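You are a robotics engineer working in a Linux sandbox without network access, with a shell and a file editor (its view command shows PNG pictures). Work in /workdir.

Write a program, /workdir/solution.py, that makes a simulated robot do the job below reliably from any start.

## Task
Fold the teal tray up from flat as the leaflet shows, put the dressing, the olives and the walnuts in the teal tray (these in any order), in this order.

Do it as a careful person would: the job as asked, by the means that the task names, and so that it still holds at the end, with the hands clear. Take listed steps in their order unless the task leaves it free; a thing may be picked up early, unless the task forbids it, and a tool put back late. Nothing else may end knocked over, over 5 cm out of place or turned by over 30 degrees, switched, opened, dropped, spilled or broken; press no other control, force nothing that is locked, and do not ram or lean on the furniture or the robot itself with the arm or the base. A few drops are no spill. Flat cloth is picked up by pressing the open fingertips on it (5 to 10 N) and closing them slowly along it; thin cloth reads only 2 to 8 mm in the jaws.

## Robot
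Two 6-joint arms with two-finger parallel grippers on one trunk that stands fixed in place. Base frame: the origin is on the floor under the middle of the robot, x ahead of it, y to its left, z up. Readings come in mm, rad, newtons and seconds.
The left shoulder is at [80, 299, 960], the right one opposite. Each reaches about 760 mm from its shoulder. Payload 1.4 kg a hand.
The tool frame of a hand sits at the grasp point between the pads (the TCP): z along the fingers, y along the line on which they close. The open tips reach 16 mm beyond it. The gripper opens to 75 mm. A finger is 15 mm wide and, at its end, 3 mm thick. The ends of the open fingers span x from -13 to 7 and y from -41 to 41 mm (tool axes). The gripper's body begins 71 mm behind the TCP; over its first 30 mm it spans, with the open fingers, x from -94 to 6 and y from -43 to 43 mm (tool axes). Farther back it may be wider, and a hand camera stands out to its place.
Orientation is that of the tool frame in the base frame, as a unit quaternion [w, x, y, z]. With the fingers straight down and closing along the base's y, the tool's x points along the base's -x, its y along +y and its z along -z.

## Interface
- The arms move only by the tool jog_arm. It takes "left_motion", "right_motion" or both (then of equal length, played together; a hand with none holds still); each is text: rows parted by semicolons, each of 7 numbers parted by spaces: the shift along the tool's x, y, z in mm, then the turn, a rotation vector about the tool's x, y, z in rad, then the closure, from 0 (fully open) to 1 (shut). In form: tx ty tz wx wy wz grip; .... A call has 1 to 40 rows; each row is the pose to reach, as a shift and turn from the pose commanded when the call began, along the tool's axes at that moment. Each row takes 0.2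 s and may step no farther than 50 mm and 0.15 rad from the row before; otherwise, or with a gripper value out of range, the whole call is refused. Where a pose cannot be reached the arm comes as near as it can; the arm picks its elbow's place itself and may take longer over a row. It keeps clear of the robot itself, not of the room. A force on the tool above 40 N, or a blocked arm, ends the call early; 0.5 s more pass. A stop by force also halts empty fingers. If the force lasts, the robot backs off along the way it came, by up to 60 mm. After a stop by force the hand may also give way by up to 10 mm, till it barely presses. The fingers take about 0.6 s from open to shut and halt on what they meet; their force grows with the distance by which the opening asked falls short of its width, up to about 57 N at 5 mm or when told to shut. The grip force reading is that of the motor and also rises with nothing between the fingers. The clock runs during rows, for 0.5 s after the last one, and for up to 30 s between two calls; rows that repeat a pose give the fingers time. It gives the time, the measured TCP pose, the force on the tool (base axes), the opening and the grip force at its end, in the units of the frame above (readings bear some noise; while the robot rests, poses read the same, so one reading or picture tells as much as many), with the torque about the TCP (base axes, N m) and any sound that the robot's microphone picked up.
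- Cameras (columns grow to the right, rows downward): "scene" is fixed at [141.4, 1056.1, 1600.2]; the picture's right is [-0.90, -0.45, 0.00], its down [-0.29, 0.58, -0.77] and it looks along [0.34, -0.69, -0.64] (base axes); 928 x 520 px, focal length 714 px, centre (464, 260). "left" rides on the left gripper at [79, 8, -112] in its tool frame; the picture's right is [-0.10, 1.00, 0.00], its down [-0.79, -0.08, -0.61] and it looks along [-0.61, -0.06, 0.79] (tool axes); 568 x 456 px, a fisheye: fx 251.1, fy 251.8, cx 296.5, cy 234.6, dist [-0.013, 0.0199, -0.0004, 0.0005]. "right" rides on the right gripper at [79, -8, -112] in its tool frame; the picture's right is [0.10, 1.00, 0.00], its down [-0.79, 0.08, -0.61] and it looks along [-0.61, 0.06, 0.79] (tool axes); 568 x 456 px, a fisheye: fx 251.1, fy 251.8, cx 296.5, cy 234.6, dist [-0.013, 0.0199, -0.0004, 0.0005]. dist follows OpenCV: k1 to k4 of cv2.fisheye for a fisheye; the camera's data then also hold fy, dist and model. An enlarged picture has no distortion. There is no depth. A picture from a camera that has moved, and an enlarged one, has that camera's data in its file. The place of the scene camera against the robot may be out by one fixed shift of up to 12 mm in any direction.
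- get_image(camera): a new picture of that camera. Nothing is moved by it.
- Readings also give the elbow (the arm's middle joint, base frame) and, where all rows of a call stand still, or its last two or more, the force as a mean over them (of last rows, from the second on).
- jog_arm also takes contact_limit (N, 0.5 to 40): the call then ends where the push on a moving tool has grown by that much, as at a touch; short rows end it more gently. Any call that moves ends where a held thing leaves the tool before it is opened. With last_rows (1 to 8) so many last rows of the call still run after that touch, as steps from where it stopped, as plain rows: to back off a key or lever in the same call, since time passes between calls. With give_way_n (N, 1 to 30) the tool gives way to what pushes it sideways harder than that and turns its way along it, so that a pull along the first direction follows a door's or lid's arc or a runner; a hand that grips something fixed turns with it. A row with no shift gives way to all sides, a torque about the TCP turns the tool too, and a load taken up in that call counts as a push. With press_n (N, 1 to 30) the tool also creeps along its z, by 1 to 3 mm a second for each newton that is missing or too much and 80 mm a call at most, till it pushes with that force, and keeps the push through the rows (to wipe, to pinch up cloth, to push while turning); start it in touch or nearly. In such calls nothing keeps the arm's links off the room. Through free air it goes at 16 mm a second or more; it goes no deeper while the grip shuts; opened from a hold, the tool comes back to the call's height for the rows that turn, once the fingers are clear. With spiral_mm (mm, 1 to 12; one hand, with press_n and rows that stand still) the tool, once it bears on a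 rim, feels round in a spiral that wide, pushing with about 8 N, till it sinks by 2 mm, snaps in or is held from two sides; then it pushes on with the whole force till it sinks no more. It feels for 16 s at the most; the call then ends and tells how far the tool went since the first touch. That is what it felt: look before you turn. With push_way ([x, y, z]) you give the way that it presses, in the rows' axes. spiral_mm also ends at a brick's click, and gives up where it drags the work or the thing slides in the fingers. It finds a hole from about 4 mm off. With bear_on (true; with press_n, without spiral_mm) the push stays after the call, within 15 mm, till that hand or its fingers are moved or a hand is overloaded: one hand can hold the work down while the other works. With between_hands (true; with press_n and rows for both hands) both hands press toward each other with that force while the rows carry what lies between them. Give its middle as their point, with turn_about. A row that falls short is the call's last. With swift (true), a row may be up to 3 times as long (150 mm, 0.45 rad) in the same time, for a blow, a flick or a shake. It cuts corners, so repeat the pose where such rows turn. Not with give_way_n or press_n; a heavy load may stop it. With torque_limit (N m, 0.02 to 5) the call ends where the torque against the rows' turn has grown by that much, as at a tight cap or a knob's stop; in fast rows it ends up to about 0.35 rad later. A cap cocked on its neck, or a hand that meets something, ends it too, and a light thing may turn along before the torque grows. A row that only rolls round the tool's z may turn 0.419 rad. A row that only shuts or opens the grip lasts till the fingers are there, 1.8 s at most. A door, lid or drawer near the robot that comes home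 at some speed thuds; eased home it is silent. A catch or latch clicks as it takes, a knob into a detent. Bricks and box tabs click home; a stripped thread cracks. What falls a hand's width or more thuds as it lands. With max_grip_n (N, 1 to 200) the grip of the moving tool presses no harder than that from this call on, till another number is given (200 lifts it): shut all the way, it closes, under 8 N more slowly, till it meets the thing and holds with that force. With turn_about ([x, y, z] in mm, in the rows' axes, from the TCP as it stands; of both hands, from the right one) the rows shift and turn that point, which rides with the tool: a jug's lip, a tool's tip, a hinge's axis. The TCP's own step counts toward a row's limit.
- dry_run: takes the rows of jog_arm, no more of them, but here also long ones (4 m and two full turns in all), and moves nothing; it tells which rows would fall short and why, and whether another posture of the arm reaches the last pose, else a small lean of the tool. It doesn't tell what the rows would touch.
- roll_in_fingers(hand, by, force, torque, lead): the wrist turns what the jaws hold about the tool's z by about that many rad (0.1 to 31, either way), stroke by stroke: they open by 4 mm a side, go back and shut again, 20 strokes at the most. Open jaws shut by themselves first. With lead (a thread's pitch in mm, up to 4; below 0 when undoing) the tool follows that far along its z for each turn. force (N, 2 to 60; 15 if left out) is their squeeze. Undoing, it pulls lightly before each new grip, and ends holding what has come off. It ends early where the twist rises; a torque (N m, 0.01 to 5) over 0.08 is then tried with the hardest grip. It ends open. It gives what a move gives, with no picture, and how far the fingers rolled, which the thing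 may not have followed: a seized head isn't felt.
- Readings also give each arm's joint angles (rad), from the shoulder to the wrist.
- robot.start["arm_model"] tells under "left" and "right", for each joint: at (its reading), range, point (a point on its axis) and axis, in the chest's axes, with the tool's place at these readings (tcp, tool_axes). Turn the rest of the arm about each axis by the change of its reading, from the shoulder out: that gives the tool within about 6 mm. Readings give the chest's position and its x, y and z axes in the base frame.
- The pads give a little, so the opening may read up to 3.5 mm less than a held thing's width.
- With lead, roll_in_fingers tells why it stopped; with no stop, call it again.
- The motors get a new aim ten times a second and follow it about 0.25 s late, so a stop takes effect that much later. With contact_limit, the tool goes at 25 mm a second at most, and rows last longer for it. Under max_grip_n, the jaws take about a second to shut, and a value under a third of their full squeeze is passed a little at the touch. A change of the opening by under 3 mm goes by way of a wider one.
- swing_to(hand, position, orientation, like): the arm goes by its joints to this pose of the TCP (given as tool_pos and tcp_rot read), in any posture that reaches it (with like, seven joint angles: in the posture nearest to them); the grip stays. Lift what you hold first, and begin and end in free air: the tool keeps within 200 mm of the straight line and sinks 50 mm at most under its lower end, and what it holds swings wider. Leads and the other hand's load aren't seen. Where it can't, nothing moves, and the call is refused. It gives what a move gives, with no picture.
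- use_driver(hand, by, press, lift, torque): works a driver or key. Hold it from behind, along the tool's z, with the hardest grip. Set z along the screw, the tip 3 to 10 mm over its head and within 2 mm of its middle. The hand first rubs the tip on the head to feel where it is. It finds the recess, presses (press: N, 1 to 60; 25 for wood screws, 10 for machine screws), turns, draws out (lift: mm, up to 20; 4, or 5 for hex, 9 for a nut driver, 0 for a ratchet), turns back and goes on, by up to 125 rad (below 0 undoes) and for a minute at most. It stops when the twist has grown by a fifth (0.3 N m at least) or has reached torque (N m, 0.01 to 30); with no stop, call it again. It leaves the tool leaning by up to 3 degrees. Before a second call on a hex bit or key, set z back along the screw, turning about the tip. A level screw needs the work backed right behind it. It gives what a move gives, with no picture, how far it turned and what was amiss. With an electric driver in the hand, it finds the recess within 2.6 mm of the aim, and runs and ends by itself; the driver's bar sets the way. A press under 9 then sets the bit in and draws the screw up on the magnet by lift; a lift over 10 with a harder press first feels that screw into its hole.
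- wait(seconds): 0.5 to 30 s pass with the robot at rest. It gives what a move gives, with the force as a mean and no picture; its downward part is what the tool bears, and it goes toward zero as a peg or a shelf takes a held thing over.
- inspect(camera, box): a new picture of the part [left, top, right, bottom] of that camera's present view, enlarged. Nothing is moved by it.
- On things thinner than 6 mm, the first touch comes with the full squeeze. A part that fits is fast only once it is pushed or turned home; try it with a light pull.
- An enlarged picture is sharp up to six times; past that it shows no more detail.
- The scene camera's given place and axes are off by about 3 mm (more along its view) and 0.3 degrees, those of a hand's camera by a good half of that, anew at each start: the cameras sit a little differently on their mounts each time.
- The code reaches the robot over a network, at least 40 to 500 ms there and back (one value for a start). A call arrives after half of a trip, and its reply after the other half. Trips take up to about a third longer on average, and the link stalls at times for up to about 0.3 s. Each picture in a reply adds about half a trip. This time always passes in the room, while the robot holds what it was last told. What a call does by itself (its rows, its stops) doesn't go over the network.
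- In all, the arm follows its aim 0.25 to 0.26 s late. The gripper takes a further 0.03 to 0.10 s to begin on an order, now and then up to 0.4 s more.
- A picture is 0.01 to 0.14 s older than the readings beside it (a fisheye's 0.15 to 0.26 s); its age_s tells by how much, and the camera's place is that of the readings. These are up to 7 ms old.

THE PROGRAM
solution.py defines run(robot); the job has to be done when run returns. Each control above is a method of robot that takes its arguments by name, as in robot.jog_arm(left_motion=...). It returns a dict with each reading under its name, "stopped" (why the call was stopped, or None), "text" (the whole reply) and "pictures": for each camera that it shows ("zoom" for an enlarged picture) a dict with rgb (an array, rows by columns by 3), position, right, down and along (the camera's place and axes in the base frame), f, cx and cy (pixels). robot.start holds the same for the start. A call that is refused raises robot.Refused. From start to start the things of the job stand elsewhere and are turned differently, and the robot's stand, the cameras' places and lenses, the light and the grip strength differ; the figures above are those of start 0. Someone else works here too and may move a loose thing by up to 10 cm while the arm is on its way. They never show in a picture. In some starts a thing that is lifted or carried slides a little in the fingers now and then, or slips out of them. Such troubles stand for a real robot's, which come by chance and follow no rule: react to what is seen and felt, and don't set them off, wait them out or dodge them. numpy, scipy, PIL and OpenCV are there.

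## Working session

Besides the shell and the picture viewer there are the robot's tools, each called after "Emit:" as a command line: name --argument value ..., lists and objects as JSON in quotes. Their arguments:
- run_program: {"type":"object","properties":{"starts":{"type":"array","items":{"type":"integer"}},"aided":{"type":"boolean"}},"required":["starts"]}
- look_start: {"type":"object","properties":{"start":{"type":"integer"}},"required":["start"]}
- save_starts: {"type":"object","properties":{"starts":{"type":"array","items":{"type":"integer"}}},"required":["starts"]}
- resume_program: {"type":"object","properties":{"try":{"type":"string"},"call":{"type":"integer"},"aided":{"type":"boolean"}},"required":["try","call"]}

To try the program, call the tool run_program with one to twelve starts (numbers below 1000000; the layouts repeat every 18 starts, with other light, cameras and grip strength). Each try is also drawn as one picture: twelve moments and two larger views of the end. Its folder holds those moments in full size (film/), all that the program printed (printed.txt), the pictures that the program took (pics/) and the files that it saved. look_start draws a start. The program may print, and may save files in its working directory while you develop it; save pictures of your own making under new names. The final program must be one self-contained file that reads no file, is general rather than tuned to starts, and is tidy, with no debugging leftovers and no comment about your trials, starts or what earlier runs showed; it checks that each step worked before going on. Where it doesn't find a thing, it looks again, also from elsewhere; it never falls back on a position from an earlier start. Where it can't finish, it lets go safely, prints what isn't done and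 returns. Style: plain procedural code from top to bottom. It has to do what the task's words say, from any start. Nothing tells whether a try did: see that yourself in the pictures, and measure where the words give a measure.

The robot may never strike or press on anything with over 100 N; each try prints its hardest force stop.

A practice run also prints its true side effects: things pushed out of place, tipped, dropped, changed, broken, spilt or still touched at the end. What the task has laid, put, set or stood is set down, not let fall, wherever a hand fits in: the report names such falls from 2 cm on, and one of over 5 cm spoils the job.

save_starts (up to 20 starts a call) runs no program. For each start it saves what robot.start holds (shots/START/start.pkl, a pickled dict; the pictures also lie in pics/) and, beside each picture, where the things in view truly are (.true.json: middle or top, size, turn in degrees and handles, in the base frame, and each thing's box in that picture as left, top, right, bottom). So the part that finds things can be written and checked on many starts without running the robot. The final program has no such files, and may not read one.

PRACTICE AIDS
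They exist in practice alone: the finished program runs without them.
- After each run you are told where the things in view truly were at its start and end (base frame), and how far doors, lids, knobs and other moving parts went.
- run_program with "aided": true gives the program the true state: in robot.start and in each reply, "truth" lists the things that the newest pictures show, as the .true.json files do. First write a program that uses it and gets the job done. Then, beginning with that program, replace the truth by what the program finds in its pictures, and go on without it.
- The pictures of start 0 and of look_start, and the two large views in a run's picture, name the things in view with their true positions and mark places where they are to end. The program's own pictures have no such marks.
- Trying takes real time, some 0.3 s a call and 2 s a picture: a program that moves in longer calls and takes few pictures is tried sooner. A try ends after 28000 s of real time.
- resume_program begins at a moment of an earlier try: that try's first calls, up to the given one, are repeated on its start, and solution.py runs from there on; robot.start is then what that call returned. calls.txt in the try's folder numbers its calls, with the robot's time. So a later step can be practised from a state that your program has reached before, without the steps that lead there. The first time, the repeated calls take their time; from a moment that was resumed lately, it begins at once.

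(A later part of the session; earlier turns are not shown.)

Emit:
run_program --starts '[202,306,308,312,315,321,323,310,311,307,313,318]' --aided true

```text
start 202: the program ran to its end; ended at 857 s after 445 calls; force stops 0; side effects: none; picture: runs/096_start202/film.png
truly, at the start (base frame, mm): teal tray middle [437.0, 168.0, 741.0], turned 117.0 degrees; dressing middle [339.0, -148.0, 796.0], turned 33.0 degrees; teal tray inside top [434.0, 166.0, 742.0], turned 117.0 degrees; olives middle [419.0, -155.0, 790.0], turned 41.0 degrees; walnuts middle [499.0, -162.0, 783.0], turned 49.0 degrees; teal tray back wall middle [377.0, 138.0, 741.0], turned to -0.0 degrees (shut 90.0, open 0.0); teal tray right back ear middle [324.0, 248.0, 741.0], turned to 0.0 degrees (shut 90.0, open 0.0); teal tray right outer wall middle [381.0, 281.0, 741.0], turned to 0.0 degrees (shut 90.0, open 0.0); teal tray right wall top middle [370.0, 302.0, 741.0], turned to -0.0 degrees (shut 90.0, open 0.0); teal tray front wall middle [497.0, 198.0, 741.0], turned to -0.0 degrees (shut 90.0, open 0.0); teal tray left back ear middle [434.0, 29.0, 741.0], turned to 0.0 degrees (shut 90.0, open 0.0); teal tray right inner wall middle [360.0, 323.0, 741.0], turned to -0.0 degrees (shut 90.0, open 0.0); teal tray right front ear middle [441.0, 307.0, 741.0], turned to 0.0 degrees (shut 90.0, open 0.0); teal tray left outer wall middle [494.0, 54.0, 741.0], turned to 0.0 degrees (shut 90.0, open 0.0); teal tray left wall top middle [505.0, 33.0, 741.0], turned to -0.0 degrees (shut 90.0, open 0.0); teal tray left front ear middle [551.0, 87.0, 741.0], turned to 0.0 degrees (shut 90.0, open 0.0)
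truly, at the end (base frame, mm): teal tray middle [384.0, 142.0, 741.0], turned 82.0 degrees; dressing middle [392.0, 190.0, 786.0], turned 56.0 degrees; teal tray inside top [380.0, 142.0, 742.0], turned 82.0 degrees; olives middle [383.0, 133.0, 780.0], turned 91.0 degrees; walnuts middle [375.0, 74.0, 773.0], turned 102.0 degrees; prep board middle [419.0, -155.0, 746.0], turned 85.0 degrees; teal tray right wall top middle [398.0, 244.0, 783.0], turned to 88.0 degrees (shut 90.0, open 0.0); teal tray right outer wall middle [398.0, 247.0, 762.0], turned to 89.3 degrees (shut 90.0, open 0.0); teal tray right inner wall middle [398.0, 242.0, 763.0], turned to 91.0 degrees (shut 90.0, open 0.0); teal tray left wall top middle [370.0, 39.0, 783.0], turned to 91.0 degrees (shut 90.0, open 0.0); teal tray left outer wall middle [369.0, 37.0, 762.0], turned to 89.3 degrees (shut 90.0, open 0.0); teal tray left inner wall middle [370.0, 42.0, 762.0], turned to 88.0 degrees (shut 90.0, open 0.0); teal tray back wall middle [338.0, 148.0, 762.0], turned to 89.8 degrees (shut 90.0, open 0.0); teal tray front wall middle [429.0, 135.0, 762.0], turned to 90.2 degrees (shut 90.0, open 0.0); tray leaflet middle [672.0, 261.0, 873.0], turned -88.0 degrees
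truly, parts that move: teal tray back wall turns from 90 (shut) to 0 (open) degrees: -0 at the start, -0 to 151 on the way, 89.8 at the end; teal tray right back ear turns from 90 (shut) to 0 (open) degrees: 0 at the start, -34.3 to 172 on the way, 89.4 at the end; teal tray right outer wall turns from 90 (shut) to 0 (open) degrees: 0 at the start, -0.1 to 90.6 on the way, 89.3 at the end; teal tray right wall top turns from 90 (shut) to 0 (open) degrees: -0 at the start, -0 to 103.4 on the way, 88 at the end; teal tray front wall turns from 90 (shut) to 0 (open) degrees: -0 at the start, -0 to 149.5 on the way, 90.2 at the end; teal tray left back ear turns from 90 (shut) to 0 (open) degrees: 0 at the start, -34.3 to 152 on the way, 89.3 at the end; teal tray right inner wall turns from 90 (shut) to 0 (open) degrees: -0 at the start, -0 to 104.4 on the way, 91 at the end; teal tray right front ear turns from 90 (shut) to 0 (open) degrees: 0 at the start, -27.7 to 151.3 on the way, 89.4 at the end

start 306: the program ran to its end; ended at 986 s after 441 calls; force stops 0; side effects: none; picture: runs/096_start306/film.png
truly, at the start (base frame, mm): teal tray middle [541.0, 275.0, 741.0], turned -98.0 degrees; dressing middle [450.0, -109.0, 796.0], turned 48.0 degrees; teal tray inside top [545.0, 275.0, 742.0], turned -98.0 degrees; olives middle [528.0, -95.0, 790.0], turned 56.0 degrees; walnuts middle [607.0, -81.0, 783.0], turned 64.0 degrees; teal tray front wall middle [475.0, 285.0, 741.0], turned to -0.0 degrees (shut 90.0, open 0.0); teal tray right front ear middle [460.0, 163.0, 741.0], turned to 0.0 degrees (shut 90.0, open 0.0); teal tray left front ear middle [494.0, 406.0, 741.0], turned to 0.0 degrees (shut 90.0, open 0.0); teal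 tray right outer wall middle [524.0, 150.0, 741.0], turned to 0.0 degrees (shut 90.0, open 0.0); teal tray right wall top middle [521.0, 127.0, 741.0], turned to -0.0 degrees (shut 90.0, open 0.0); teal tray right inner wall middle [518.0, 104.0, 741.0], turned to -0.0 degrees (shut 90.0, open 0.0); teal tray left outer wall middle [559.0, 401.0, 741.0], turned to 0.0 degrees (shut 90.0, open 0.0); teal tray left wall top middle [562.0, 424.0, 741.0], turned to -0.0 degrees (shut 90.0, open 0.0); teal tray back wall middle [608.0, 266.0, 741.0], turned to -0.0 degrees (shut 90.0, open 0.0); teal tray right back ear middle [589.0, 145.0, 741.0], turned to 0.0 degrees (shut 90.0, open 0.0); teal tray left inner wall middle [565.0, 447.0, 741.0], turned to -0.0 degrees (shut 90.0, open 0.0)
truly, at the end (base frame, mm): teal tray middle [422.0, 168.0, 741.0], turned -105.0 degrees; dressing middle [430.0, 222.0, 786.0], turned 90.0 degrees; teal tray inside top [426.0, 167.0, 742.0], turned -105.0 degrees; olives middle [416.0, 162.0, 780.0], turned 100.0 degrees; walnuts middle [405.0, 103.0, 773.0], turned 111.0 degrees; teal tray left wall top middle [449.0, 269.0, 783.0], turned to 87.2 degrees (shut 90.0, open 0.0); teal tray left outer wall middle [450.0, 271.0, 762.0], turned to 89.3 degrees (shut 90.0, open 0.0); teal tray left inner wall middle [448.0, 266.0, 763.0], turned to 91.7 degrees (shut 90.0, open 0.0); teal tray front wall middle [378.0, 180.0, 762.0], turned to 90.4 degrees (shut 90.0, open 0.0); teal tray right wall top middle [395.0, 68.0, 783.0], turned to 90.8 degrees (shut 90.0, open 0.0); prep board middle [528.0, -95.0, 746.0], turned 100.0 degrees; teal tray right outer wall middle [394.0, 66.0, 762.0], turned to 89.3 degrees (shut 90.0, open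 0.0); teal tray right front ear middle [369.0, 75.0, 760.0], turned to 89.4 degrees (shut 90.0, open 0.0); teal tray right inner wall middle [396.0, 71.0, 763.0], turned to 88.2 degrees (shut 90.0, open 0.0); teal tray back wall middle [466.0, 157.0, 762.0], turned to 91.7 degrees (shut 90.0, open 0.0)
truly, parts that move: teal tray front wall turns from 90 (shut) to 0 (open) degrees: -0 at the start, -0.1 to 151.3 on the way, 90.4 at the end; teal tray right front ear turns from 90 (shut) to 0 (open) degrees: 0 at the start, -35.6 to 156.3 on the way, 89.4 at the end; teal tray left front ear turns from 90 (shut) to 0 (open) degrees: 0 at the start, -35.6 to 164.1 on the way, 89.4 at the end; teal tray right outer wall turns from 90 (shut) to 0 (open) degrees: 0 at the start, -0.1 to 90.6 on the way, 89.3 at the end; teal tray right wall top turns from 90 (shut) to 0 (open) degrees: -0 at the start, -0 to 101.5 on the way, 90.8 at the end; teal tray right inner wall turns from 90 (shut) to 0 (open) degrees: -0 at the start, -0 to 107.9 on the way, 88.2 at the end; teal tray left outer wall turns from 90 (shut) to 0 (open) degrees: 0 at the start, 0 to 90.6 on the way, 89.3 at the end; teal tray left wall top turns from 90 (shut) to 0 (open) degrees: -0 at the start, -0 to 101.4 on the way, 87.2 at the end

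start 308: the program ran to its end; ended at 909 s after 417 calls; force stops 0; side effects: none; picture: runs/096_start308/film.png
truly, at the start (base frame, mm): teal tray middle [413.0, 118.0, 741.0], turned -82.0 degrees; dressing middle [659.0, -130.0, 796.0], turned -46.0 degrees; teal tray inside top [417.0, 118.0, 742.0], turned -82.0 degrees; olives middle [667.0, -209.0, 790.0], turned -38.0 degrees; walnuts middle [675.0, -289.0, 783.0], turned -30.0 degrees; teal tray front wall middle [347.0, 109.0, 741.0], turned to -0.0 degrees (shut 90.0, open 0.0); teal tray right front ear middle [365.0, -12.0, 741.0], turned to 0.0 degrees (shut 90.0, open 0.0); teal tray left front ear middle [332.0, 230.0, 741.0], turned to 0.0 degrees (shut 90.0, open 0.0); teal tray right outer wall middle [431.0, -8.0, 741.0], turned to 0.0 degrees (shut 90.0, open 0.0); teal tray right wall top middle [434.0, -31.0, 741.0], turned to -0.0 degrees (shut 90.0, open 0.0); teal tray left outer wall middle [396.0, 244.0, 741.0], turned to 0.0 degrees (shut 90.0, open 0.0); teal tray right inner wall middle [437.0, -53.0, 741.0], turned to -0.0 degrees (shut 90.0, open 0.0); teal tray back wall middle [480.0, 127.0, 741.0], turned to -0.0 degrees (shut 90.0, open 0.0); teal tray left wall top middle [393.0, 267.0, 741.0], turned to -0.0 degrees (shut 90.0, open 0.0); teal tray left inner wall middle [390.0, 289.0, 741.0], turned to -0.0 degrees (shut 90.0, open 0.0); teal tray right back ear middle [495.0, 5.0, 741.0], turned to 0.0 degrees (shut 90.0, open 0.0)
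truly, at the end (base frame, mm): teal tray middle [368.0, 145.0, 741.0], turned -106.0 degrees; dressing middle [351.0, 86.0, 786.0], turned 4.0 degrees; teal tray inside top [372.0, 144.0, 742.0], turned -106.0 degrees; olives middle [363.0, 142.0, 780.0], turned 20.0 degrees; walnuts middle [375.0, 198.0, 773.0], turned 36.0 degrees; teal tray left wall top middle [397.0, 245.0, 783.0], turned to 89.4 degrees (shut 90.0, open 0.0); teal tray left outer wall middle [398.0, 247.0, 762.0], turned to 89.3 degrees (shut 90.0, open 0.0); teal tray left inner wall middle [397.0, 242.0, 763.0], turned to 89.6 degrees (shut 90.0, open 0.0); teal tray right wall top middle [339.0, 46.0, 783.0], turned to 93.1 degrees (shut 90.0, open 0.0); teal tray right outer wall middle [338.0, 44.0, 762.0], turned to 89.3 degrees (shut 90.0, open 0.0); teal tray right back ear middle [364.0, 38.0, 760.0], turned to 89.3 degrees (shut 90.0, open 0.0); teal tray right inner wall middle [339.0, 49.0, 762.0], turned to 85.9 degrees (shut 90.0, open 0.0); teal tray front wall middle [324.0, 158.0, 762.0], turned to 89.7 degrees (shut 90.0, open 0.0); teal tray back wall middle [412.0, 132.0, 762.0], turned to 89.9 degrees (shut 90.0, open 0.0); prep board middle [667.0, -209.0, 746.0], turned 6.0 degrees
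truly, parts that move: teal tray front wall turns from 90 (shut) to 0 (open) degrees: -0 at the start, -0.1 to 146.6 on the way, 89.7 at the end; teal tray right front ear turns from 90 (shut) to 0 (open) degrees: 0 at the start, -22.1 to 154.8 on the way, 89.3 at the end; teal tray left front ear turns from 90 (shut) to 0 (open) degrees: 0 at the start, -22.1 to 165.1 on the way, 89.3 at the end; teal tray right outer wall turns from 90 (shut) to 0 (open) degrees: 0 at the start, 0 to 90.7 on the way, 89.3 at the end; teal tray right wall top turns from 90 (shut) to 0 (open) degrees: -0 at the start, -0 to 103.7 on the way, 93.1 at the end; teal tray left outer wall turns from 90 (shut) to 0 (open) degrees: 0 at the start, 0 to 90.7 on the way, 89.3 at the end; teal tray right inner wall turns from 90 (shut) to 0 (open) degrees: -0 at the start, -0 to 107.2 on the way, 85.9 at the end; teal tray back wall turns from 90 (shut) to 0 (open) degrees: -0 at the start, -0 to 151.5 on the way, 89.9 at the end

start 312: the program ran to its end; ended at 821 s after 441 calls; force stops 0; side effects: none; picture: runs/096_start312/film.png
truly, at the start (base frame, mm): teal tray middle [499.0, 143.0, 741.0], turned -47.0 degrees; dressing middle [490.0, -166.0, 796.0], turned 56.0 degrees; teal tray inside top [501.0, 146.0, 742.0], turned -47.0 degrees; olives middle [566.0, -140.0, 790.0], turned 64.0 degrees; walnuts middle [642.0, -115.0, 783.0], turned 72.0 degrees; teal tray left front ear middle [367.0, 188.0, 741.0], turned to 0.0 degrees (shut 90.0, open 0.0); teal tray left outer wall middle [412.0, 236.0, 741.0], turned to 0.0 degrees (shut 90.0, open 0.0); teal tray left wall top middle [396.0, 253.0, 741.0], turned to -0.0 degrees (shut 90.0, open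 0.0); teal tray left inner wall middle [380.0, 269.0, 741.0], turned to -0.0 degrees (shut 90.0, open 0.0); teal tray front wall middle [449.0, 97.0, 741.0], turned to -0.0 degrees (shut 90.0, open 0.0); teal tray left back ear middle [463.0, 277.0, 741.0], turned to 0.0 degrees (shut 90.0, open 0.0); teal tray back wall middle [548.0, 189.0, 741.0], turned to -0.0 degrees (shut 90.0, open 0.0); teal tray right front ear middle [534.0, 9.0, 741.0], turned to 0.0 degrees (shut 90.0, open 0.0); teal tray right outer wall middle [585.0, 50.0, 741.0], turned to 0.0 degrees (shut 90.0, open 0.0); teal tray right wall top middle [601.0, 33.0, 741.0], turned to -0.0 degrees (shut 90.0, open 0.0); teal tray right back ear middle [630.0, 98.0, 741.0], turned to 0.0 degrees (shut 90.0, open 0.0)
truly, at the end (base frame, mm): teal tray middle [370.0, 137.0, 741.0], turned -102.0 degrees; dressing middle [381.0, 186.0, 786.0], turned 106.0 degrees; teal tray inside top [374.0, 137.0, 742.0], turned -102.0 degrees; olives middle [368.0, 128.0, 780.0], turned 113.0 degrees; walnuts middle [355.0, 70.0, 773.0], turned 122.0 degrees; teal tray left wall top middle [392.0, 239.0, 783.0], turned to 94.3 degrees (shut 90.0, open 0.0); teal tray left outer wall middle [393.0, 241.0, 762.0], turned to 89.3 degrees (shut 90.0, open 0.0); teal tray left inner wall middle [392.0, 236.0, 762.0], turned to 84.6 degrees (shut 90.0, open 0.0); teal tray right wall top middle [347.0, 36.0, 783.0], turned to 94.2 degrees (shut 90.0, open 0.0); teal tray right outer wall middle [347.0, 34.0, 762.0], turned to 89.3 degrees (shut 90.0, open 0.0); teal tray right inner wall middle [348.0, 39.0, 762.0], turned to 84.8 degrees (shut 90.0, open 0.0); teal tray right front ear middle [321.0, 42.0, 760.0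], turned to 89.3 degrees (shut 90.0, open 0.0); teal tray front wall middle [325.0, 147.0, 762.0], turned to 89.6 degrees (shut 90.0, open 0.0); prep board middle [566.0, -141.0, 746.0], turned 108.0 degrees; teal tray back wall middle [414.0, 128.0, 762.0], turned to 90.5 degrees (shut 90.0, open 0.0)
truly, parts that move: teal tray left front ear turns from 90 (shut) to 0 (open) degrees: 0 at the start, -35.2 to 169.4 on the way, 89.3 at the end; teal tray left outer wall turns from 90 (shut) to 0 (open) degrees: 0 at the start, -0.1 to 90.6 on the way, 89.3 at the end; teal tray left wall top turns from 90 (shut) to 0 (open) degrees: -0 at the start, -0 to 101.5 on the way, 94.3 at the end; teal tray left inner wall turns from 90 (shut) to 0 (open) degrees: -0 at the start, -0 to 106.9 on the way, 84.6 at the end; teal tray front wall turns from 90 (shut) to 0 (open) degrees: -0 at the start, -0.1 to 151.2 on the way, 89.6 at the end; teal tray left back ear turns from 90 (shut) to 0 (open) degrees: 0 at the start, -18.9 to 151.6 on the way, 89.4 at the end; teal tray back wall turns from 90 (shut) to 0 (open) degrees: -0 at the start, -0 to 145.5 on the way, 90.5 at the end; teal tray right front ear turns from 90 (shut) to 0 (open) degrees: 0 at the start, -35.2 to 155.4 on the way, 89.3 at the end

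start 315: the program ran to its end; ended at 770 s after 417 calls; force stops 0; side effects: none; picture: runs/096_start315/film.png
truly, at the start (base frame, mm): teal tray middle [440.0, 118.0, 741.0], turned 82.0 degrees; dressing middle [433.0, -237.0, 796.0], turned 107.0 degrees; teal tray inside top [436.0, 118.0, 742.0], turned 82.0 degrees; olives middle [462.0, -163.0, 790.0], turned 115.0 degrees; walnuts middle [491.0, -88.0, 783.0], turned 123.0 degrees; teal tray back wall middle [373.0, 127.0, 741.0], turned to -0.0 degrees (shut 90.0, open 0.0); teal tray right back ear middle [392.0, 248.0, 741.0], turned to -0.0 degrees (shut 90.0, open 0.0); teal tray left back ear middle [359.0, 5.0, 741.0], turned to 0.0 degrees (shut 90.0, open 0.0); teal tray right outer wall middle [457.0, 244.0, 741.0], turned to 0.0 degrees (shut 90.0, open 0.0); teal tray left outer wall middle [423.0, -8.0, 741.0], turned to -0.0 degrees (shut 90.0, open 0.0); teal tray right wall top middle [460.0, 267.0, 741.0], turned to -0.0 degrees (shut 90.0, open 0.0); teal tray front wall middle [506.0, 109.0, 741.0], turned to -0.0 degrees (shut 90.0, open 0.0); teal tray left wall top middle [419.0, -31.0, 741.0], turned to 0.0 degrees (shut 90.0, open 0.0); teal tray right inner wall middle [463.0, 289.0, 741.0], turned to -0.0 degrees (shut 90.0, open 0.0); teal tray left inner wall middle [416.0, -54.0, 741.0], turned to 0.0 degrees (shut 90.0, open 0.0); teal tray right front ear middle [521.0, 230.0, 741.0], turned to 0.0 degrees (shut 90.0, open 0.0)
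truly, at the end (base frame, mm): teal tray middle [384.0, 201.0, 741.0], turned 75.0 degrees; dressing middle [403.0, 250.0, 786.0], turned 160.0 degrees; teal tray inside top [380.0, 202.0, 742.0], turned 75.0 degrees; olives middle [385.0, 194.0, 780.0], turned 158.0 degrees; walnuts middle [366.0, 138.0, 773.0], turned 159.0 degrees; teal tray right wall top middle [412.0, 302.0, 783.0], turned to 89.0 degrees (shut 90.0, open 0.0); teal tray right outer wall middle [412.0, 304.0, 762.0], turned to 89.3 degrees (shut 90.0, open 0.0); teal tray right inner wall middle [411.0, 299.0, 763.0], turned to 90.0 degrees (shut 90.0, open 0.0); prep board middle [462.0, -163.0, 746.0], turned 159.0 degrees; teal tray back wall middle [340.0, 213.0, 762.0], turned to 90.2 degrees (shut 90.0, open 0.0); teal tray front wall middle [429.0, 189.0, 762.0], turned to 90.3 degrees (shut 90.0, open 0.0); teal tray left wall top middle [357.0, 101.0, 783.0], turned to 88.7 degrees (shut 90.0, open 0.0); teal tray left outer wall middle [356.0, 99.0, 762.0], turned to 89.3 degrees (shut 90.0, open 0.0); teal tray left front ear middle [383.0, 94.0, 760.0], turned to 89.4 degrees (shut 90.0, open 0.0); teal tray left inner wall middle [358.0, 104.0, 763.0], turned to 90.3 degrees (shut 90.0, open 0.0)
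truly, parts that move: teal tray back wall turns from 90 (shut) to 0 (open) degrees: -0 at the start, -0.1 to 147.9 on the way, 90.2 at the end; teal tray right back ear turns from 90 (shut) to 0 (open) degrees: -0 at the start, -25.7 to 160 on the way, 89.4 at the end; teal tray left back ear turns from 90 (shut) to 0 (open) degrees: 0 at the start, -25.7 to 158.2 on the way, 89.4 at the end; teal tray right outer wall turns from 90 (shut) to 0 (open) degrees: 0 at the start, -0.1 to 90.6 on the way, 89.3 at the end; teal tray left outer wall turns from 90 (shut) to 0 (open) degrees: -0 at the start, -0 to 90.6 on the way, 89.3 at the end; teal tray right wall top turns from 90 (shut) to 0 (open) degrees: -0 at the start, -0 to 102.3 on the way, 89 at the end; teal tray front wall turns from 90 (shut) to 0 (open) degrees: -0 at the start, -0 to 150.2 on the way, 90.3 at the end; teal tray left wall top turns from 90 (shut) to 0 (open) degrees: 0 at the start, 0 to 102.1 on the way, 88.7 at the end

start 321: the program ran to its end; ended at 950 s after 418 calls; force stops 1, the hardest at 42 N; side effects: none; picture: runs/096_start321/film.png
truly, at the start (base frame, mm): teal tray middle [482.0, 46.0, 741.0], turned -51.0 degrees; dressing middle [743.0, -198.0, 796.0], turned -138.0 degrees; teal tray inside top [485.0, 48.0, 742.0], turned -51.0 degrees; olives middle [663.0, -203.0, 790.0], turned -130.0 degrees; walnuts middle [584.0, -208.0, 783.0], turned -122.0 degrees; teal tray left front ear middle [354.0, 100.0, 741.0], turned to 0.0 degrees (shut 90.0, open 0.0); teal tray left inner wall middle [373.0, 181.0, 741.0], turned to -0.0 degrees (shut 90.0, open 0.0); teal tray left wall top middle [388.0, 163.0, 741.0], turned to -0.0 degrees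 (shut 90.0, open 0.0); teal tray left outer wall middle [402.0, 145.0, 741.0], turned to 0.0 degrees (shut 90.0, open 0.0); teal tray left back ear middle [456.0, 182.0, 741.0], turned to 0.0 degrees (shut 90.0, open 0.0); teal tray front wall middle [429.0, 4.0, 741.0], turned to -0.0 degrees (shut 90.0, open 0.0); teal tray back wall middle [534.0, 88.0, 741.0], turned to -0.0 degrees (shut 90.0, open 0.0); teal tray right front ear middle [507.0, -91.0, 741.0], turned to 0.0 degrees (shut 90.0, open 0.0); teal tray right outer wall middle [561.0, -53.0, 741.0], turned to 0.0 degrees (shut 90.0, open 0.0); teal tray right back ear middle [609.0, -9.0, 741.0], turned to 0.0 degrees (shut 90.0, open 0.0); teal tray right wall top middle [576.0, -72.0, 741.0], turned to -0.0 degrees (shut 90.0, open 0.0)
truly, at the end (base frame, mm): teal tray middle [382.0, 141.0, 741.0], turned -104.0 degrees; dressing middle [367.0, 77.0, 786.0], turned -81.0 degrees; teal tray inside top [385.0, 140.0, 742.0], turned -104.0 degrees; olives middle [381.0, 139.0, 780.0], turned -73.0 degrees; walnuts middle [395.0, 195.0, 773.0], turned -66.0 degrees; teal tray left wall top middle [406.0, 242.0, 783.0], turned to 88.5 degrees (shut 90.0, open 0.0); teal tray left outer wall middle [407.0, 244.0, 762.0], turned to 89.3 degrees (shut 90.0, open 0.0); teal tray left inner wall middle [406.0, 239.0, 763.0], turned to 90.5 degrees (shut 90.0, open 0.0); teal tray right wall top middle [357.0, 41.0, 783.0], turned to 87.7 degrees (shut 90.0, open 0.0); teal tray right outer wall middle [356.0, 38.0, 762.0], turned to 89.3 degrees (shut 90.0, open 0.0); teal tray right inner wall middle [357.0, 43.0, 763.0], turned to 91.3 degrees (shut 90.0, open 0.0); teal tray front wall middle [337.0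, 152.0, 762.0], turned to 90.4 degrees (shut 90.0, open 0.0); teal tray back wall middle [426.0, 130.0, 762.0], turned to 90.5 degrees (shut 90.0, open 0.0); prep board middle [663.0, -203.0, 746.0], turned -86.0 degrees
truly, parts that move: teal tray left front ear turns from 90 (shut) to 0 (open) degrees: 0 at the start, -14.8 to 166.8 on the way, 89.4 at the end; teal tray left inner wall turns from 90 (shut) to 0 (open) degrees: -0 at the start, -0 to 107.8 on the way, 90.5 at the end; teal tray left wall top turns from 90 (shut) to 0 (open) degrees: -0 at the start, -0 to 102.7 on the way, 88.5 at the end; teal tray left outer wall turns from 90 (shut) to 0 (open) degrees: 0 at the start, -0.1 to 90.7 on the way, 89.3 at the end; teal tray left back ear turns from 90 (shut) to 0 (open) degrees: 0 at the start, -16.4 to 161.8 on the way, 89.4 at the end; teal tray front wall turns from 90 (shut) to 0 (open) degrees: -0 at the start, -0.1 to 144.5 on the way, 90.4 at the end; teal tray back wall turns from 90 (shut) to 0 (open) degrees: -0 at the start, -0 to 144.7 on the way, 90.5 at the end; teal tray right front ear turns from 90 (shut) to 0 (open) degrees: 0 at the start, -14.8 to 157.1 on the way, 89.4 at the end

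start 323: the program ran to its end; ended at 1167 s after 547 calls; force stops 8, the hardest at 50 N; side effects: none; picture: runs/096_start323/film.png
truly, at the start (base frame, mm): teal tray middle [442.0, 24.0, 741.0], turned -36.0 degrees; dressing middle [527.0, -262.0, 796.0], turned 8.0 degrees; teal tray inside top [444.0, 27.0, 742.0], turned -36.0 degrees; olives middle [597.0, -301.0, 790.0], turned 16.0 degrees; walnuts middle [666.0, -341.0, 783.0], turned 24.0 degrees; teal tray left front ear middle [304.0, 42.0, 741.0], turned to 0.0 degrees (shut 90.0, open 0.0); teal tray left wall top middle [320.0, 112.0, 741.0], turned to -0.0 degrees (shut 90.0, open 0.0); teal tray left outer wall middle [339.0, 98.0, 741.0], turned to 0.0 degrees (shut 90.0, open 0.0); teal tray left inner wall middle [302.0, 125.0, 741.0], turned to -0.0 degrees (shut 90.0, open 0.0); teal tray front wall middle [403.0, -31.0, 741.0], turned to -0.0 degrees (shut 90.0, open 0.0); teal tray left back ear middle [381.0, 148.0, 741.0], turned to 0.0 degrees (shut 90.0, open 0.0); teal tray back wall middle [481.0, 78.0, 741.0], turned to -0.0 degrees (shut 90.0, open 0.0); prep board middle [597.0, -301.0, 746.0], turned 60.0 degrees; teal tray right front ear middle [503.0, -101.0, 741.0], turned to 0.0 degrees (shut 90.0, open 0.0); teal tray right outer wall middle [545.0, -50.0, 741.0], turned to 0.0 degrees (shut 90.0, open 0.0); teal tray right wall top middle [564.0, -64.0, 741.0], turned to -0.0 degrees (shut 90.0, open 0.0)
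truly, at the end (base frame, mm): teal tray middle [386.0, 125.0, 741.0], turned -108.0 degrees; dressing middle [402.0, 176.0, 786.0], turned 66.0 degrees; teal tray inside top [390.0, 124.0, 742.0], turned -108.0 degrees; olives middle [389.0, 124.0, 780.0], turned 75.0 degrees; walnuts middle [373.0, 71.0, 773.0], turned 90.0 degrees; teal tray right wall top middle [354.0, 27.0, 783.0], turned to 89.2 degrees (shut 90.0, open 0.0); teal tray left wall top middle [419.0, 224.0, 783.0], turned to 88.0 degrees (shut 90.0, open 0.0); teal tray right outer wall middle [353.0, 25.0, 762.0], turned to 89.3 degrees (shut 90.0, open 0.0); teal tray right back ear middle [379.0, 19.0, 760.0], turned to 89.4 degrees (shut 90.0, open 0.0); teal tray right inner wall middle [355.0, 29.0, 763.0], turned to 89.8 degrees (shut 90.0, open 0.0); teal tray right front ear middle [328.0, 35.0, 760.0], turned to 89.3 degrees (shut 90.0, open 0.0); teal tray left outer wall middle [419.0, 226.0, 762.0], turned to 89.3 degrees (shut 90.0, open 0.0); teal tray left inner wall middle [418.0, 221.0, 763.0], turned to 91.0 degrees (shut 90.0, open 0.0); teal tray front wall middle [342.0, 140.0, 762.0], turned to 89.2 degrees (shut 90.0, open 0.0); teal tray back wall middle [430.0, 111.0, 762.0], turned to 89.8 degrees (shut 90.0, open 0.0); prep board middle [597.0, -302.0, 746.0], turned 60.0 degrees
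truly, parts that move: teal tray left front ear turns from 90 (shut) to 0 (open) degrees: 0 at the start, -24.3 to 170.8 on the way, 89.3 at the end; teal tray left wall top turns from 90 (shut) to 0 (open) degrees: -0 at the start, -0 to 97.7 on the way, 88 at the end; teal tray left outer wall turns from 90 (shut) to 0 (open) degrees: 0 at the start, -0.1 to 91.3 on the way, 89.3 at the end; teal tray left inner wall turns from 90 (shut) to 0 (open) degrees: -0 at the start, -0 to 128.3 on the way, 91 at the end; teal tray front wall turns from 90 (shut) to 0 (open) degrees: -0 at the start, -0 to 147.4 on the way, 89.2 at the end; teal tray left back ear turns from 90 (shut) to 0 (open) degrees: 0 at the start, -14.1 to 163.5 on the way, 89.3 at the end; teal tray back wall turns from 90 (shut) to 0 (open) degrees: -0 at the start, -0 to 144.2 on the way, 89.8 at the end; teal tray right front ear turns from 90 (shut) to 0 (open) degrees: 0 at the start, -24.3 to 163.4 on the way, 89.3 at the end

start 310: the program ran to its end; ended at 934 s after 467 calls; force stops 0; side effects: none; picture: runs/096_start310/film.png
truly, at the start (base frame, mm): teal tray middle [437.0, 168.0, 741.0], turned 117.0 degrees; dressing middle [339.0, -148.0, 796.0], turned 33.0 degrees; teal tray inside top [434.0, 166.0, 742.0], turned 117.0 degrees; olives middle [419.0, -155.0, 790.0], turned 41.0 degrees; walnuts middle [499.0, -162.0, 783.0], turned 49.0 degrees; teal tray back wall middle [377.0, 138.0, 741.0], turned to -0.0 degrees (shut 90.0, open 0.0); teal tray right back ear middle [324.0, 248.0, 741.0], turned to 0.0 degrees (shut 90.0, open 0.0); teal tray right outer wall middle [381.0, 281.0, 741.0], turned to 0.0 degrees (shut 90.0, open 0.0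); teal tray right wall top middle [370.0, 302.0, 741.0], turned to -0.0 degrees (shut 90.0, open 0.0); teal tray right inner wall middle [360.0, 323.0, 741.0], turned to -0.0 degrees (shut 90.0, open 0.0); teal tray left back ear middle [434.0, 29.0, 741.0], turned to 0.0 degrees (shut 90.0, open 0.0); teal tray front wall middle [497.0, 198.0, 741.0], turned to -0.0 degrees (shut 90.0, open 0.0); teal tray right front ear middle [441.0, 307.0, 741.0], turned to 0.0 degrees (shut 90.0, open 0.0); teal tray left outer wall middle [494.0, 54.0, 741.0], turned to 0.0 degrees (shut 90.0, open 0.0); teal tray left wall top middle [505.0, 33.0, 741.0], turned to -0.0 degrees (shut 90.0, open 0.0); prep board middle [419.0, -155.0, 746.0], turned 85.0 degrees
truly, at the end (base frame, mm): teal tray middle [388.0, 140.0, 741.0], turned 83.0 degrees; dressing middle [394.0, 186.0, 786.0], turned 56.0 degrees; teal tray inside top [384.0, 140.0, 742.0], turned 83.0 degrees; olives middle [389.0, 132.0, 780.0], turned 92.0 degrees; walnuts middle [377.0, 72.0, 773.0], turned 104.0 degrees; prep board middle [419.0, -155.0, 746.0], turned 85.0 degrees; teal tray right wall top middle [400.0, 243.0, 783.0], turned to 93.9 degrees (shut 90.0, open 0.0); teal tray right outer wall middle [400.0, 245.0, 762.0], turned to 89.3 degrees (shut 90.0, open 0.0); teal tray right inner wall middle [400.0, 240.0, 762.0], turned to 85.1 degrees (shut 90.0, open 0.0); teal tray left wall top middle [375.0, 37.0, 783.0], turned to 93.4 degrees (shut 90.0, open 0.0); teal tray left outer wall middle [375.0, 34.0, 762.0], turned to 89.3 degrees (shut 90.0, open 0.0); teal tray left inner wall middle [375.0, 40.0, 762.0], turned to 85.6 degrees (shut 90.0, open 0.0); teal tray left front ear middle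 [402.0, 34.0, 761.0], turned to 89.3 degrees (shut 90.0, open 0.0); teal tray back wall middle [342.0, 145.0, 762.0], turned to 89.9 degrees (shut 90.0, open 0.0); teal tray front wall middle [434.0, 134.0, 762.0], turned to 88.4 degrees (shut 90.0, open 0.0); tray leaflet middle [672.0, 261.0, 873.0], turned -88.0 degrees
truly, parts that move: teal tray back wall turns from 90 (shut) to 0 (open) degrees: -0 at the start, -0.1 to 149.7 on the way, 89.9 at the end; teal tray right back ear turns from 90 (shut) to 0 (open) degrees: 0 at the start, -28.1 to 172 on the way, 89.4 at the end; teal tray right outer wall turns from 90 (shut) to 0 (open) degrees: 0 at the start, -0.1 to 90.7 on the way, 89.3 at the end; teal tray right wall top turns from 90 (shut) to 0 (open) degrees: -0 at the start, -0 to 103.3 on the way, 93.9 at the end; teal tray right inner wall turns from 90 (shut) to 0 (open) degrees: -0 at the start, -0 to 108.6 on the way, 85.1 at the end; teal tray left back ear turns from 90 (shut) to 0 (open) degrees: 0 at the start, -28.1 to 147.5 on the way, 89.3 at the end; teal tray front wall turns from 90 (shut) to 0 (open) degrees: -0 at the start, -0 to 142.7 on the way, 88.4 at the end; teal tray right front ear turns from 90 (shut) to 0 (open) degrees: 0 at the start, -10.9 to 144.4 on the way, 89.3 at the end

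start 311: the program ran to its end; ended at 826 s after 409 calls; force stops 0; side effects: none; picture: runs/096_start311/film.png
truly, at the start (base frame, mm): teal tray middle [330.0, 266.0, 741.0], turned 109.0 degrees; dressing middle [367.0, -253.0, 796.0], turned 149.0 degrees; teal tray inside top [326.0, 264.0, 742.0], turned 109.0 degrees; olives middle [338.0, -178.0, 790.0], turned 157.0 degrees; walnuts middle [309.0, -104.0, 783.0], turned 165.0 degrees; prep board middle [338.0, -178.0, 746.0], turned -159.0 degrees; teal tray left back ear middle [309.0, 128.0, 741.0], turned to 0.0 degrees (shut 90.0, open 0.0); teal tray left inner wall middle [388.0, 103.0, 741.0], turned to -0.0 degrees (shut 90.0, open 0.0); teal tray left wall top middle [380.0, 124.0, 741.0], turned to -0.0 degrees (shut 90.0, open 0.0); teal tray back wall middle [267.0, 243.0, 741.0], turned to -0.0 degrees (shut 90.0, open 0.0); teal tray left outer wall middle [372.0, 146.0, 741.0], turned to 0.0 degrees (shut 90.0, open 0.0); teal tray front wall middle [393.0, 288.0, 741.0], turned to -0.0 degrees (shut 90.0, open 0.0); teal tray right back ear middle [228.0, 359.0, 741.0], turned to 0.0 degrees (shut 90.0, open 0.0); teal tray right outer wall middle [288.0, 385.0, 741.0], turned to 0.0 degrees (shut 90.0, open 0.0); teal tray left front ear middle [432.0, 172.0, 741.0], turned to 0.0 degrees (shut 90.0, open 0.0); teal tray right wall top middle [280.0, 407.0, 741.0], turned to -0.0 degrees (shut 90.0, open 0.0)
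truly, at the end (base frame, mm): teal tray middle [368.0, 182.0, 741.0], turned 76.0 degrees; dressing middle [366.0, 172.0, 786.0], turned 170.0 degrees; teal tray inside top [364.0, 183.0, 742.0], turned 76.0 degrees; olives middle [383.0, 233.0, 780.0], turned 170.0 degrees; walnuts middle [350.0, 118.0, 773.0], turned 166.0 degrees; prep board middle [338.0, -179.0, 746.0], turned -159.0 degrees; teal tray right wall top middle [393.0, 283.0, 783.0], turned to 88.2 degrees (shut 90.0, open 0.0); teal tray right outer wall middle [393.0, 285.0, 762.0], turned to 89.3 degrees (shut 90.0, open 0.0); teal tray right inner wall middle [392.0, 280.0, 763.0], turned to 90.8 degrees (shut 90.0, open 0.0); teal tray back wall middle [323.0, 193.0, 762.0], turned to 90.2 degrees (shut 90.0, open 0.0); teal tray left wall top middle [344.0, 81.0, 783.0], turned to 87.2 degrees (shut 90.0, open 0.0); teal tray left outer wall middle [343.0, 79.0, 762.0], turned to 89.3 degrees (shut 90.0, open 0.0); teal tray left front ear middle [370.0, 75.0, 760.0], turned to 89.3 degrees (shut 90.0, open 0.0); teal tray left inner wall middle [344.0, 84.0, 763.0], turned to 91.8 degrees (shut 90.0, open 0.0); teal tray front wall middle [413.0, 171.0, 762.0], turned to 90.0 degrees (shut 90.0, open 0.0); tray leaflet middle [619.0, 221.0, 873.0], turned -99.0 degrees
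truly, parts that move: teal tray left back ear turns from 90 (shut) to 0 (open) degrees: 0 at the start, -37.3 to 163.6 on the way, 89.4 at the end; teal tray left inner wall turns from 90 (shut) to 0 (open) degrees: -0 at the start, -0 to 106 on the way, 91.8 at the end; teal tray left wall top turns from 90 (shut) to 0 (open) degrees: -0 at the start, -0 to 102.7 on the way, 87.2 at the end; teal tray back wall turns from 90 (shut) to 0 (open) degrees: -0 at the start, -0 to 151.6 on the way, 90.2 at the end; teal tray left outer wall turns from 90 (shut) to 0 (open) degrees: 0 at the start, -0.1 to 90.7 on the way, 89.3 at the end; teal tray front wall turns from 90 (shut) to 0 (open) degrees: -0 at the start, -0 to 143 on the way, 90 at the end; teal tray right back ear turns from 90 (shut) to 0 (open) degrees: 0 at the start, -37.3 to 163.6 on the way, 89.4 at the end; teal tray right outer wall turns from 90 (shut) to 0 (open) degrees: 0 at the start, 0 to 90.6 on the way, 89.3 at the end

start 307: the program ran to its end; ended at 859 s after 415 calls; force stops 0; side effects: none; picture: runs/096_start307/film.png
truly, at the start (base frame, mm): teal tray middle [381.0, 89.0, 741.0], turned -50.0 degrees; dressing middle [462.0, -272.0, 796.0], turned -159.0 degrees; teal tray inside top [384.0, 91.0, 742.0], turned -50.0 degrees; olives middle [385.0, -248.0, 790.0], turned -151.0 degrees; walnuts middle [309.0, -225.0, 783.0], turned -143.0 degrees; prep board middle [385.0, -248.0, 746.0], turned -107.0 degrees; teal tray left front ear middle [252.0, 140.0, 741.0], turned to 0.0 degrees (shut 90.0, open 0.0); teal tray front wall middle [330.0, 45.0, 741.0], turned to -0.0 degrees (shut 90.0, open 0.0); teal tray left outer wall middle [299.0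, 186.0, 741.0], turned to 0.0 degrees (shut 90.0, open 0.0); teal tray left wall top middle [284.0, 203.0, 741.0], turned to -0.0 degrees (shut 90.0, open 0.0); teal tray left inner wall middle [269.0, 221.0, 741.0], turned to -0.0 degrees (shut 90.0, open 0.0); teal tray right front ear middle [411.0, -47.0, 741.0], turned to 0.0 degrees (shut 90.0, open 0.0); teal tray left back ear middle [352.0, 225.0, 741.0], turned to 0.0 degrees (shut 90.0, open 0.0); teal tray back wall middle [432.0, 132.0, 741.0], turned to -0.0 degrees (shut 90.0, open 0.0); teal tray right inner wall middle [493.0, -43.0, 741.0], turned to -0.0 degrees (shut 90.0, open 0.0); teal tray right wall top middle [478.0, -26.0, 741.0], turned to -0.0 degrees (shut 90.0, open 0.0)
truly, at the end (base frame, mm): teal tray middle [364.0, 143.0, 741.0], turned -106.0 degrees; dressing middle [343.0, 74.0, 786.0], turned -102.0 degrees; teal tray inside top [368.0, 142.0, 742.0], turned -106.0 degrees; olives middle [365.0, 137.0, 780.0], turned -115.0 degrees; walnuts middle [389.0, 200.0, 773.0], turned -143.0 degrees; prep board middle [386.0, -249.0, 746.0], turned -107.0 degrees; teal tray left wall top middle [392.0, 243.0, 783.0], turned to 92.4 degrees (shut 90.0, open 0.0); teal tray left outer wall middle [393.0, 245.0, 762.0], turned to 89.3 degrees (shut 90.0, open 0.0); teal tray left inner wall middle [392.0, 240.0, 762.0], turned to 86.6 degrees (shut 90.0, open 0.0); teal tray right wall top middle [336.0, 43.0, 783.0], turned to 94.4 degrees (shut 90.0, open 0.0); teal tray right outer wall middle [336.0, 41.0, 762.0], turned to 89.3 degrees (shut 90.0, open 0.0); teal tray right back ear middle [363.0, 36.0, 760.0], turned to 89.3 degrees (shut 90.0, open 0.0); teal tray right inner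 wall middle [337.0, 46.0, 762.0], turned to 84.6 degrees (shut 90.0, open 0.0); teal tray right front ear middle [311.0, 50.0, 760.0], turned to 89.3 degrees (shut 90.0, open 0.0); teal tray front wall middle [320.0, 155.0, 762.0], turned to 89.7 degrees (shut 90.0, open 0.0); teal tray back wall middle [409.0, 130.0, 762.0], turned to 89.2 degrees (shut 90.0, open 0.0)
truly, parts that move: teal tray left front ear turns from 90 (shut) to 0 (open) degrees: 0 at the start, -25.6 to 158.7 on the way, 89.3 at the end; teal tray front wall turns from 90 (shut) to 0 (open) degrees: -0 at the start, -0.1 to 147.9 on the way, 89.7 at the end; teal tray left outer wall turns from 90 (shut) to 0 (open) degrees: 0 at the start, -0.1 to 90.7 on the way, 89.3 at the end; teal tray left wall top turns from 90 (shut) to 0 (open) degrees: -0 at the start, -0 to 101.5 on the way, 92.4 at the end; teal tray left inner wall turns from 90 (shut) to 0 (open) degrees: -0 at the start, -0 to 99.6 on the way, 86.6 at the end; teal tray right front ear turns from 90 (shut) to 0 (open) degrees: 0 at the start, -25.6 to 169.4 on the way, 89.3 at the end; teal tray left back ear turns from 90 (shut) to 0 (open) degrees: 0 at the start, -16.5 to 168.1 on the way, 89.3 at the end; teal tray back wall turns from 90 (shut) to 0 (open) degrees: -0 at the start, -0 to 144.7 on the way, 89.2 at the end

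start 313: the program ran to its end; ended at 876 s after 461 calls; force stops 0; side effects: none; picture: runs/096_start313/film.png
truly, at the start (base frame, mm): teal tray middle [329.0, 133.0, 741.0], turned 44.0 degrees; dressing middle [361.0, -265.0, 796.0], turned 50.0 degrees; teal tray inside top [326.0, 136.0, 742.0], turned 44.0 degrees; olives middle [440.0, -248.0, 790.0], turned 58.0 degrees; walnuts middle [518.0, -231.0, 783.0], turned 66.0 degrees; teal tray left back ear middle [196.0, 96.0, 741.0], turned to 0.0 degrees (shut 90.0, open 0.0); teal tray left outer wall middle [238.0, 46.0, 741.0], turned to 0.0 degrees (shut 90.0, open 0.0); teal tray back wall middle [283.0, 182.0, 741.0], turned to -0.0 degrees (shut 90.0, open 0.0); teal tray left wall top middle [221.0, 29.0, 741.0], turned to -0.0 degrees (shut 90.0, open 0.0); teal tray left inner wall middle [204.0, 14.0, 741.0], turned to -0.0 degrees (shut 90.0, open 0.0); teal tray left front ear middle [286.0, 1.0, 741.0], turned to 0.0 degrees (shut 90.0, open 0.0); teal tray front wall middle [376.0, 85.0, 741.0], turned to -0.0 degrees (shut 90.0, open 0.0); teal tray right back ear middle [372.0, 265.0, 741.0], turned to 0.0 degrees (shut 90.0, open 0.0); teal tray right outer wall middle [421.0, 221.0, 741.0], turned to 0.0 degrees (shut 90.0, open 0.0); teal tray right front ear middle [463.0, 171.0, 741.0], turned to 0.0 degrees (shut 90.0, open 0.0); teal tray right wall top middle [438.0, 238.0, 741.0], turned to -0.0 degrees (shut 90.0, open 0.0)
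truly, at the end (base frame, mm): teal tray middle [375.0, 135.0, 741.0], turned 79.0 degrees; dressing middle [380.0, 187.0, 786.0], turned 89.0 degrees; teal tray inside top [371.0, 136.0, 742.0], turned 79.0 degrees; olives middle [369.0, 124.0, 780.0], turned 122.0 degrees; walnuts middle [364.0, 71.0, 773.0], turned 130.0 degrees; teal tray right wall top middle [394.0, 237.0, 783.0], turned to 88.4 degrees (shut 90.0, open 0.0); teal tray right outer wall middle [394.0, 239.0, 762.0], turned to 89.3 degrees (shut 90.0, open 0.0); prep board middle [440.0, -248.0, 746.0], turned 102.0 degrees; teal tray right inner wall middle [394.0, 234.0, 763.0], turned to 90.6 degrees (shut 90.0, open 0.0); teal tray left wall top middle [356.0, 33.0, 783.0], turned to 88.3 degrees (shut 90.0, open 0.0); teal tray left outer wall middle [356.0, 31.0, 762.0], turned to 89.3 degrees (shut 90.0, open 0.0); teal tray left back ear middle [329.0, 38.0, 760.0], turned to 89.3 degrees (shut 90.0, open 0.0); teal tray left inner wall middle [356.0, 36.0, 763.0], turned to 90.7 degrees (shut 90.0, open 0.0); teal tray back wall middle [330.0, 143.0, 762.0], turned to 89.3 degrees (shut 90.0, open 0.0); teal tray front wall middle [420.0, 127.0, 762.0], turned to 90.2 degrees (shut 90.0, open 0.0); tray leaflet middle [617.0, 223.0, 873.0], turned -93.0 degrees
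truly, parts that move: teal tray left back ear turns from 90 (shut) to 0 (open) degrees: 0 at the start, -43.4 to 144.3 on the way, 89.3 at the end; teal tray left outer wall turns from 90 (shut) to 0 (open) degrees: 0 at the start, -0.1 to 90.7 on the way, 89.3 at the end; teal tray back wall turns from 90 (shut) to 0 (open) degrees: -0 at the start, -0.6 to 152.9 on the way, 89.3 at the end; teal tray left wall top turns from 90 (shut) to 0 (open) degrees: -0 at the start, -0 to 100.5 on the way, 88.3 at the end; teal tray left inner wall turns from 90 (shut) to 0 (open) degrees: -0 at the start, -0 to 106.8 on the way, 90.7 at the end; teal tray left front ear turns from 90 (shut) to 0 (open) degrees: 0 at the start, -6.3 to 172 on the way, 89.4 at the end; teal tray front wall turns from 90 (shut) to 0 (open) degrees: -0 at the start, -0 to 140.4 on the way, 90.2 at the end; teal tray right back ear turns from 90 (shut) to 0 (open) degrees: 0 at the start, -43.4 to 172 on the way, 89.4 at the end

start 318: the program ran to its end; ended at 915 s after 431 calls; force stops 0; side effects: none; picture: runs/096_start318/film.png
truly, at the start (base frame, mm): teal tray middle [459.0, 199.0, 741.0], turned 102.0 degrees; dressing middle [464.0, -181.0, 796.0], turned -150.0 degrees; teal tray inside top [455.0, 198.0, 742.0], turned 102.0 degrees; olives middle [385.0, -170.0, 790.0], turned -142.0 degrees; walnuts middle [306.0, -159.0, 783.0], turned -134.0 degrees; teal tray back wall middle [393.0, 185.0, 741.0], turned to -0.0 degrees (shut 90.0, open 0.0); teal tray right back ear middle [370.0, 305.0, 741.0], turned to 0.0 degrees (shut 90.0, open 0.0); teal tray right outer wall middle [433.0, 323.0, 741.0], turned to 0.0 degrees (shut 90.0, open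 0.0); teal tray right wall top middle [428.0, 346.0, 741.0], turned to -0.0 degrees (shut 90.0, open 0.0); teal tray left back ear middle [420.0, 65.0, 741.0], turned to 0.0 degrees (shut 90.0, open 0.0); teal tray right inner wall middle [423.0, 368.0, 741.0], turned to -0.0 degrees (shut 90.0, open 0.0); teal tray front wall middle [524.0, 213.0, 741.0], turned to -0.0 degrees (shut 90.0, open 0.0); teal tray right front ear middle [497.0, 332.0, 741.0], turned to 0.0 degrees (shut 90.0, open 0.0); teal tray left outer wall middle [485.0, 75.0, 741.0], turned to 0.0 degrees (shut 90.0, open 0.0); teal tray left wall top middle [490.0, 52.0, 741.0], turned to -0.0 degrees (shut 90.0, open 0.0); teal tray left inner wall middle [494.0, 30.0, 741.0], turned to -0.0 degrees (shut 90.0, open 0.0)
truly, at the end (base frame, mm): teal tray middle [371.0, 151.0, 741.0], turned 75.0 degrees; dressing middle [352.0, 78.0, 786.0], turned -100.0 degrees; teal tray inside top [367.0, 152.0, 742.0], turned 75.0 degrees; olives middle [367.0, 143.0, 780.0], turned -106.0 degrees; walnuts middle [379.0, 199.0, 773.0], turned -137.0 degrees; prep board middle [385.0, -170.0, 746.0], turned -98.0 degrees; teal tray right wall top middle [398.0, 251.0, 783.0], turned to 89.1 degrees (shut 90.0, open 0.0); teal tray right outer wall middle [398.0, 253.0, 762.0], turned to 89.3 degrees (shut 90.0, open 0.0); teal tray right inner wall middle [397.0, 248.0, 763.0], turned to 89.9 degrees (shut 90.0, open 0.0); teal tray left wall top middle [345.0, 50.0, 783.0], turned to 91.4 degrees (shut 90.0, open 0.0); teal tray left outer wall middle [344.0, 48.0, 762.0], turned to 89.3 degrees (shut 90.0, open 0.0); teal tray left inner wall middle [346.0, 53.0, 762.0], turned to 87.7 degrees (shut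 90.0, open 0.0); teal tray back wall middle [327.0, 162.0, 762.0], turned to 90.5 degrees (shut 90.0, open 0.0); teal tray front wall middle [416.0, 139.0, 762.0], turned to 90.6 degrees (shut 90.0, open 0.0)
truly, parts that move: teal tray back wall turns from 90 (shut) to 0 (open) degrees: -0 at the start, -0 to 151.7 on the way, 90.5 at the end; teal tray right back ear turns from 90 (shut) to 0 (open) degrees: 0 at the start, -38.3 to 158.9 on the way, 89.4 at the end; teal tray right outer wall turns from 90 (shut) to 0 (open) degrees: 0 at the start, -0.1 to 90.7 on the way, 89.3 at the end; teal tray right wall top turns from 90 (shut) to 0 (open) degrees: -0 at the start, -0 to 103.3 on the way, 89.1 at the end; teal tray left back ear turns from 90 (shut) to 0 (open) degrees: 0 at the start, -38.3 to 169.3 on the way, 89.4 at the end; teal tray right inner wall turns from 90 (shut) to 0 (open) degrees: -0 at the start, -0 to 106.5 on the way, 89.9 at the end; teal tray front wall turns from 90 (shut) to 0 (open) degrees: -0 at the start, -0 to 149.4 on the way, 90.6 at the end; teal tray right front ear turns from 90 (shut) to 0 (open) degrees: 0 at the start, -27.7 to 167.4 on the way, 89.4 at the end
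```

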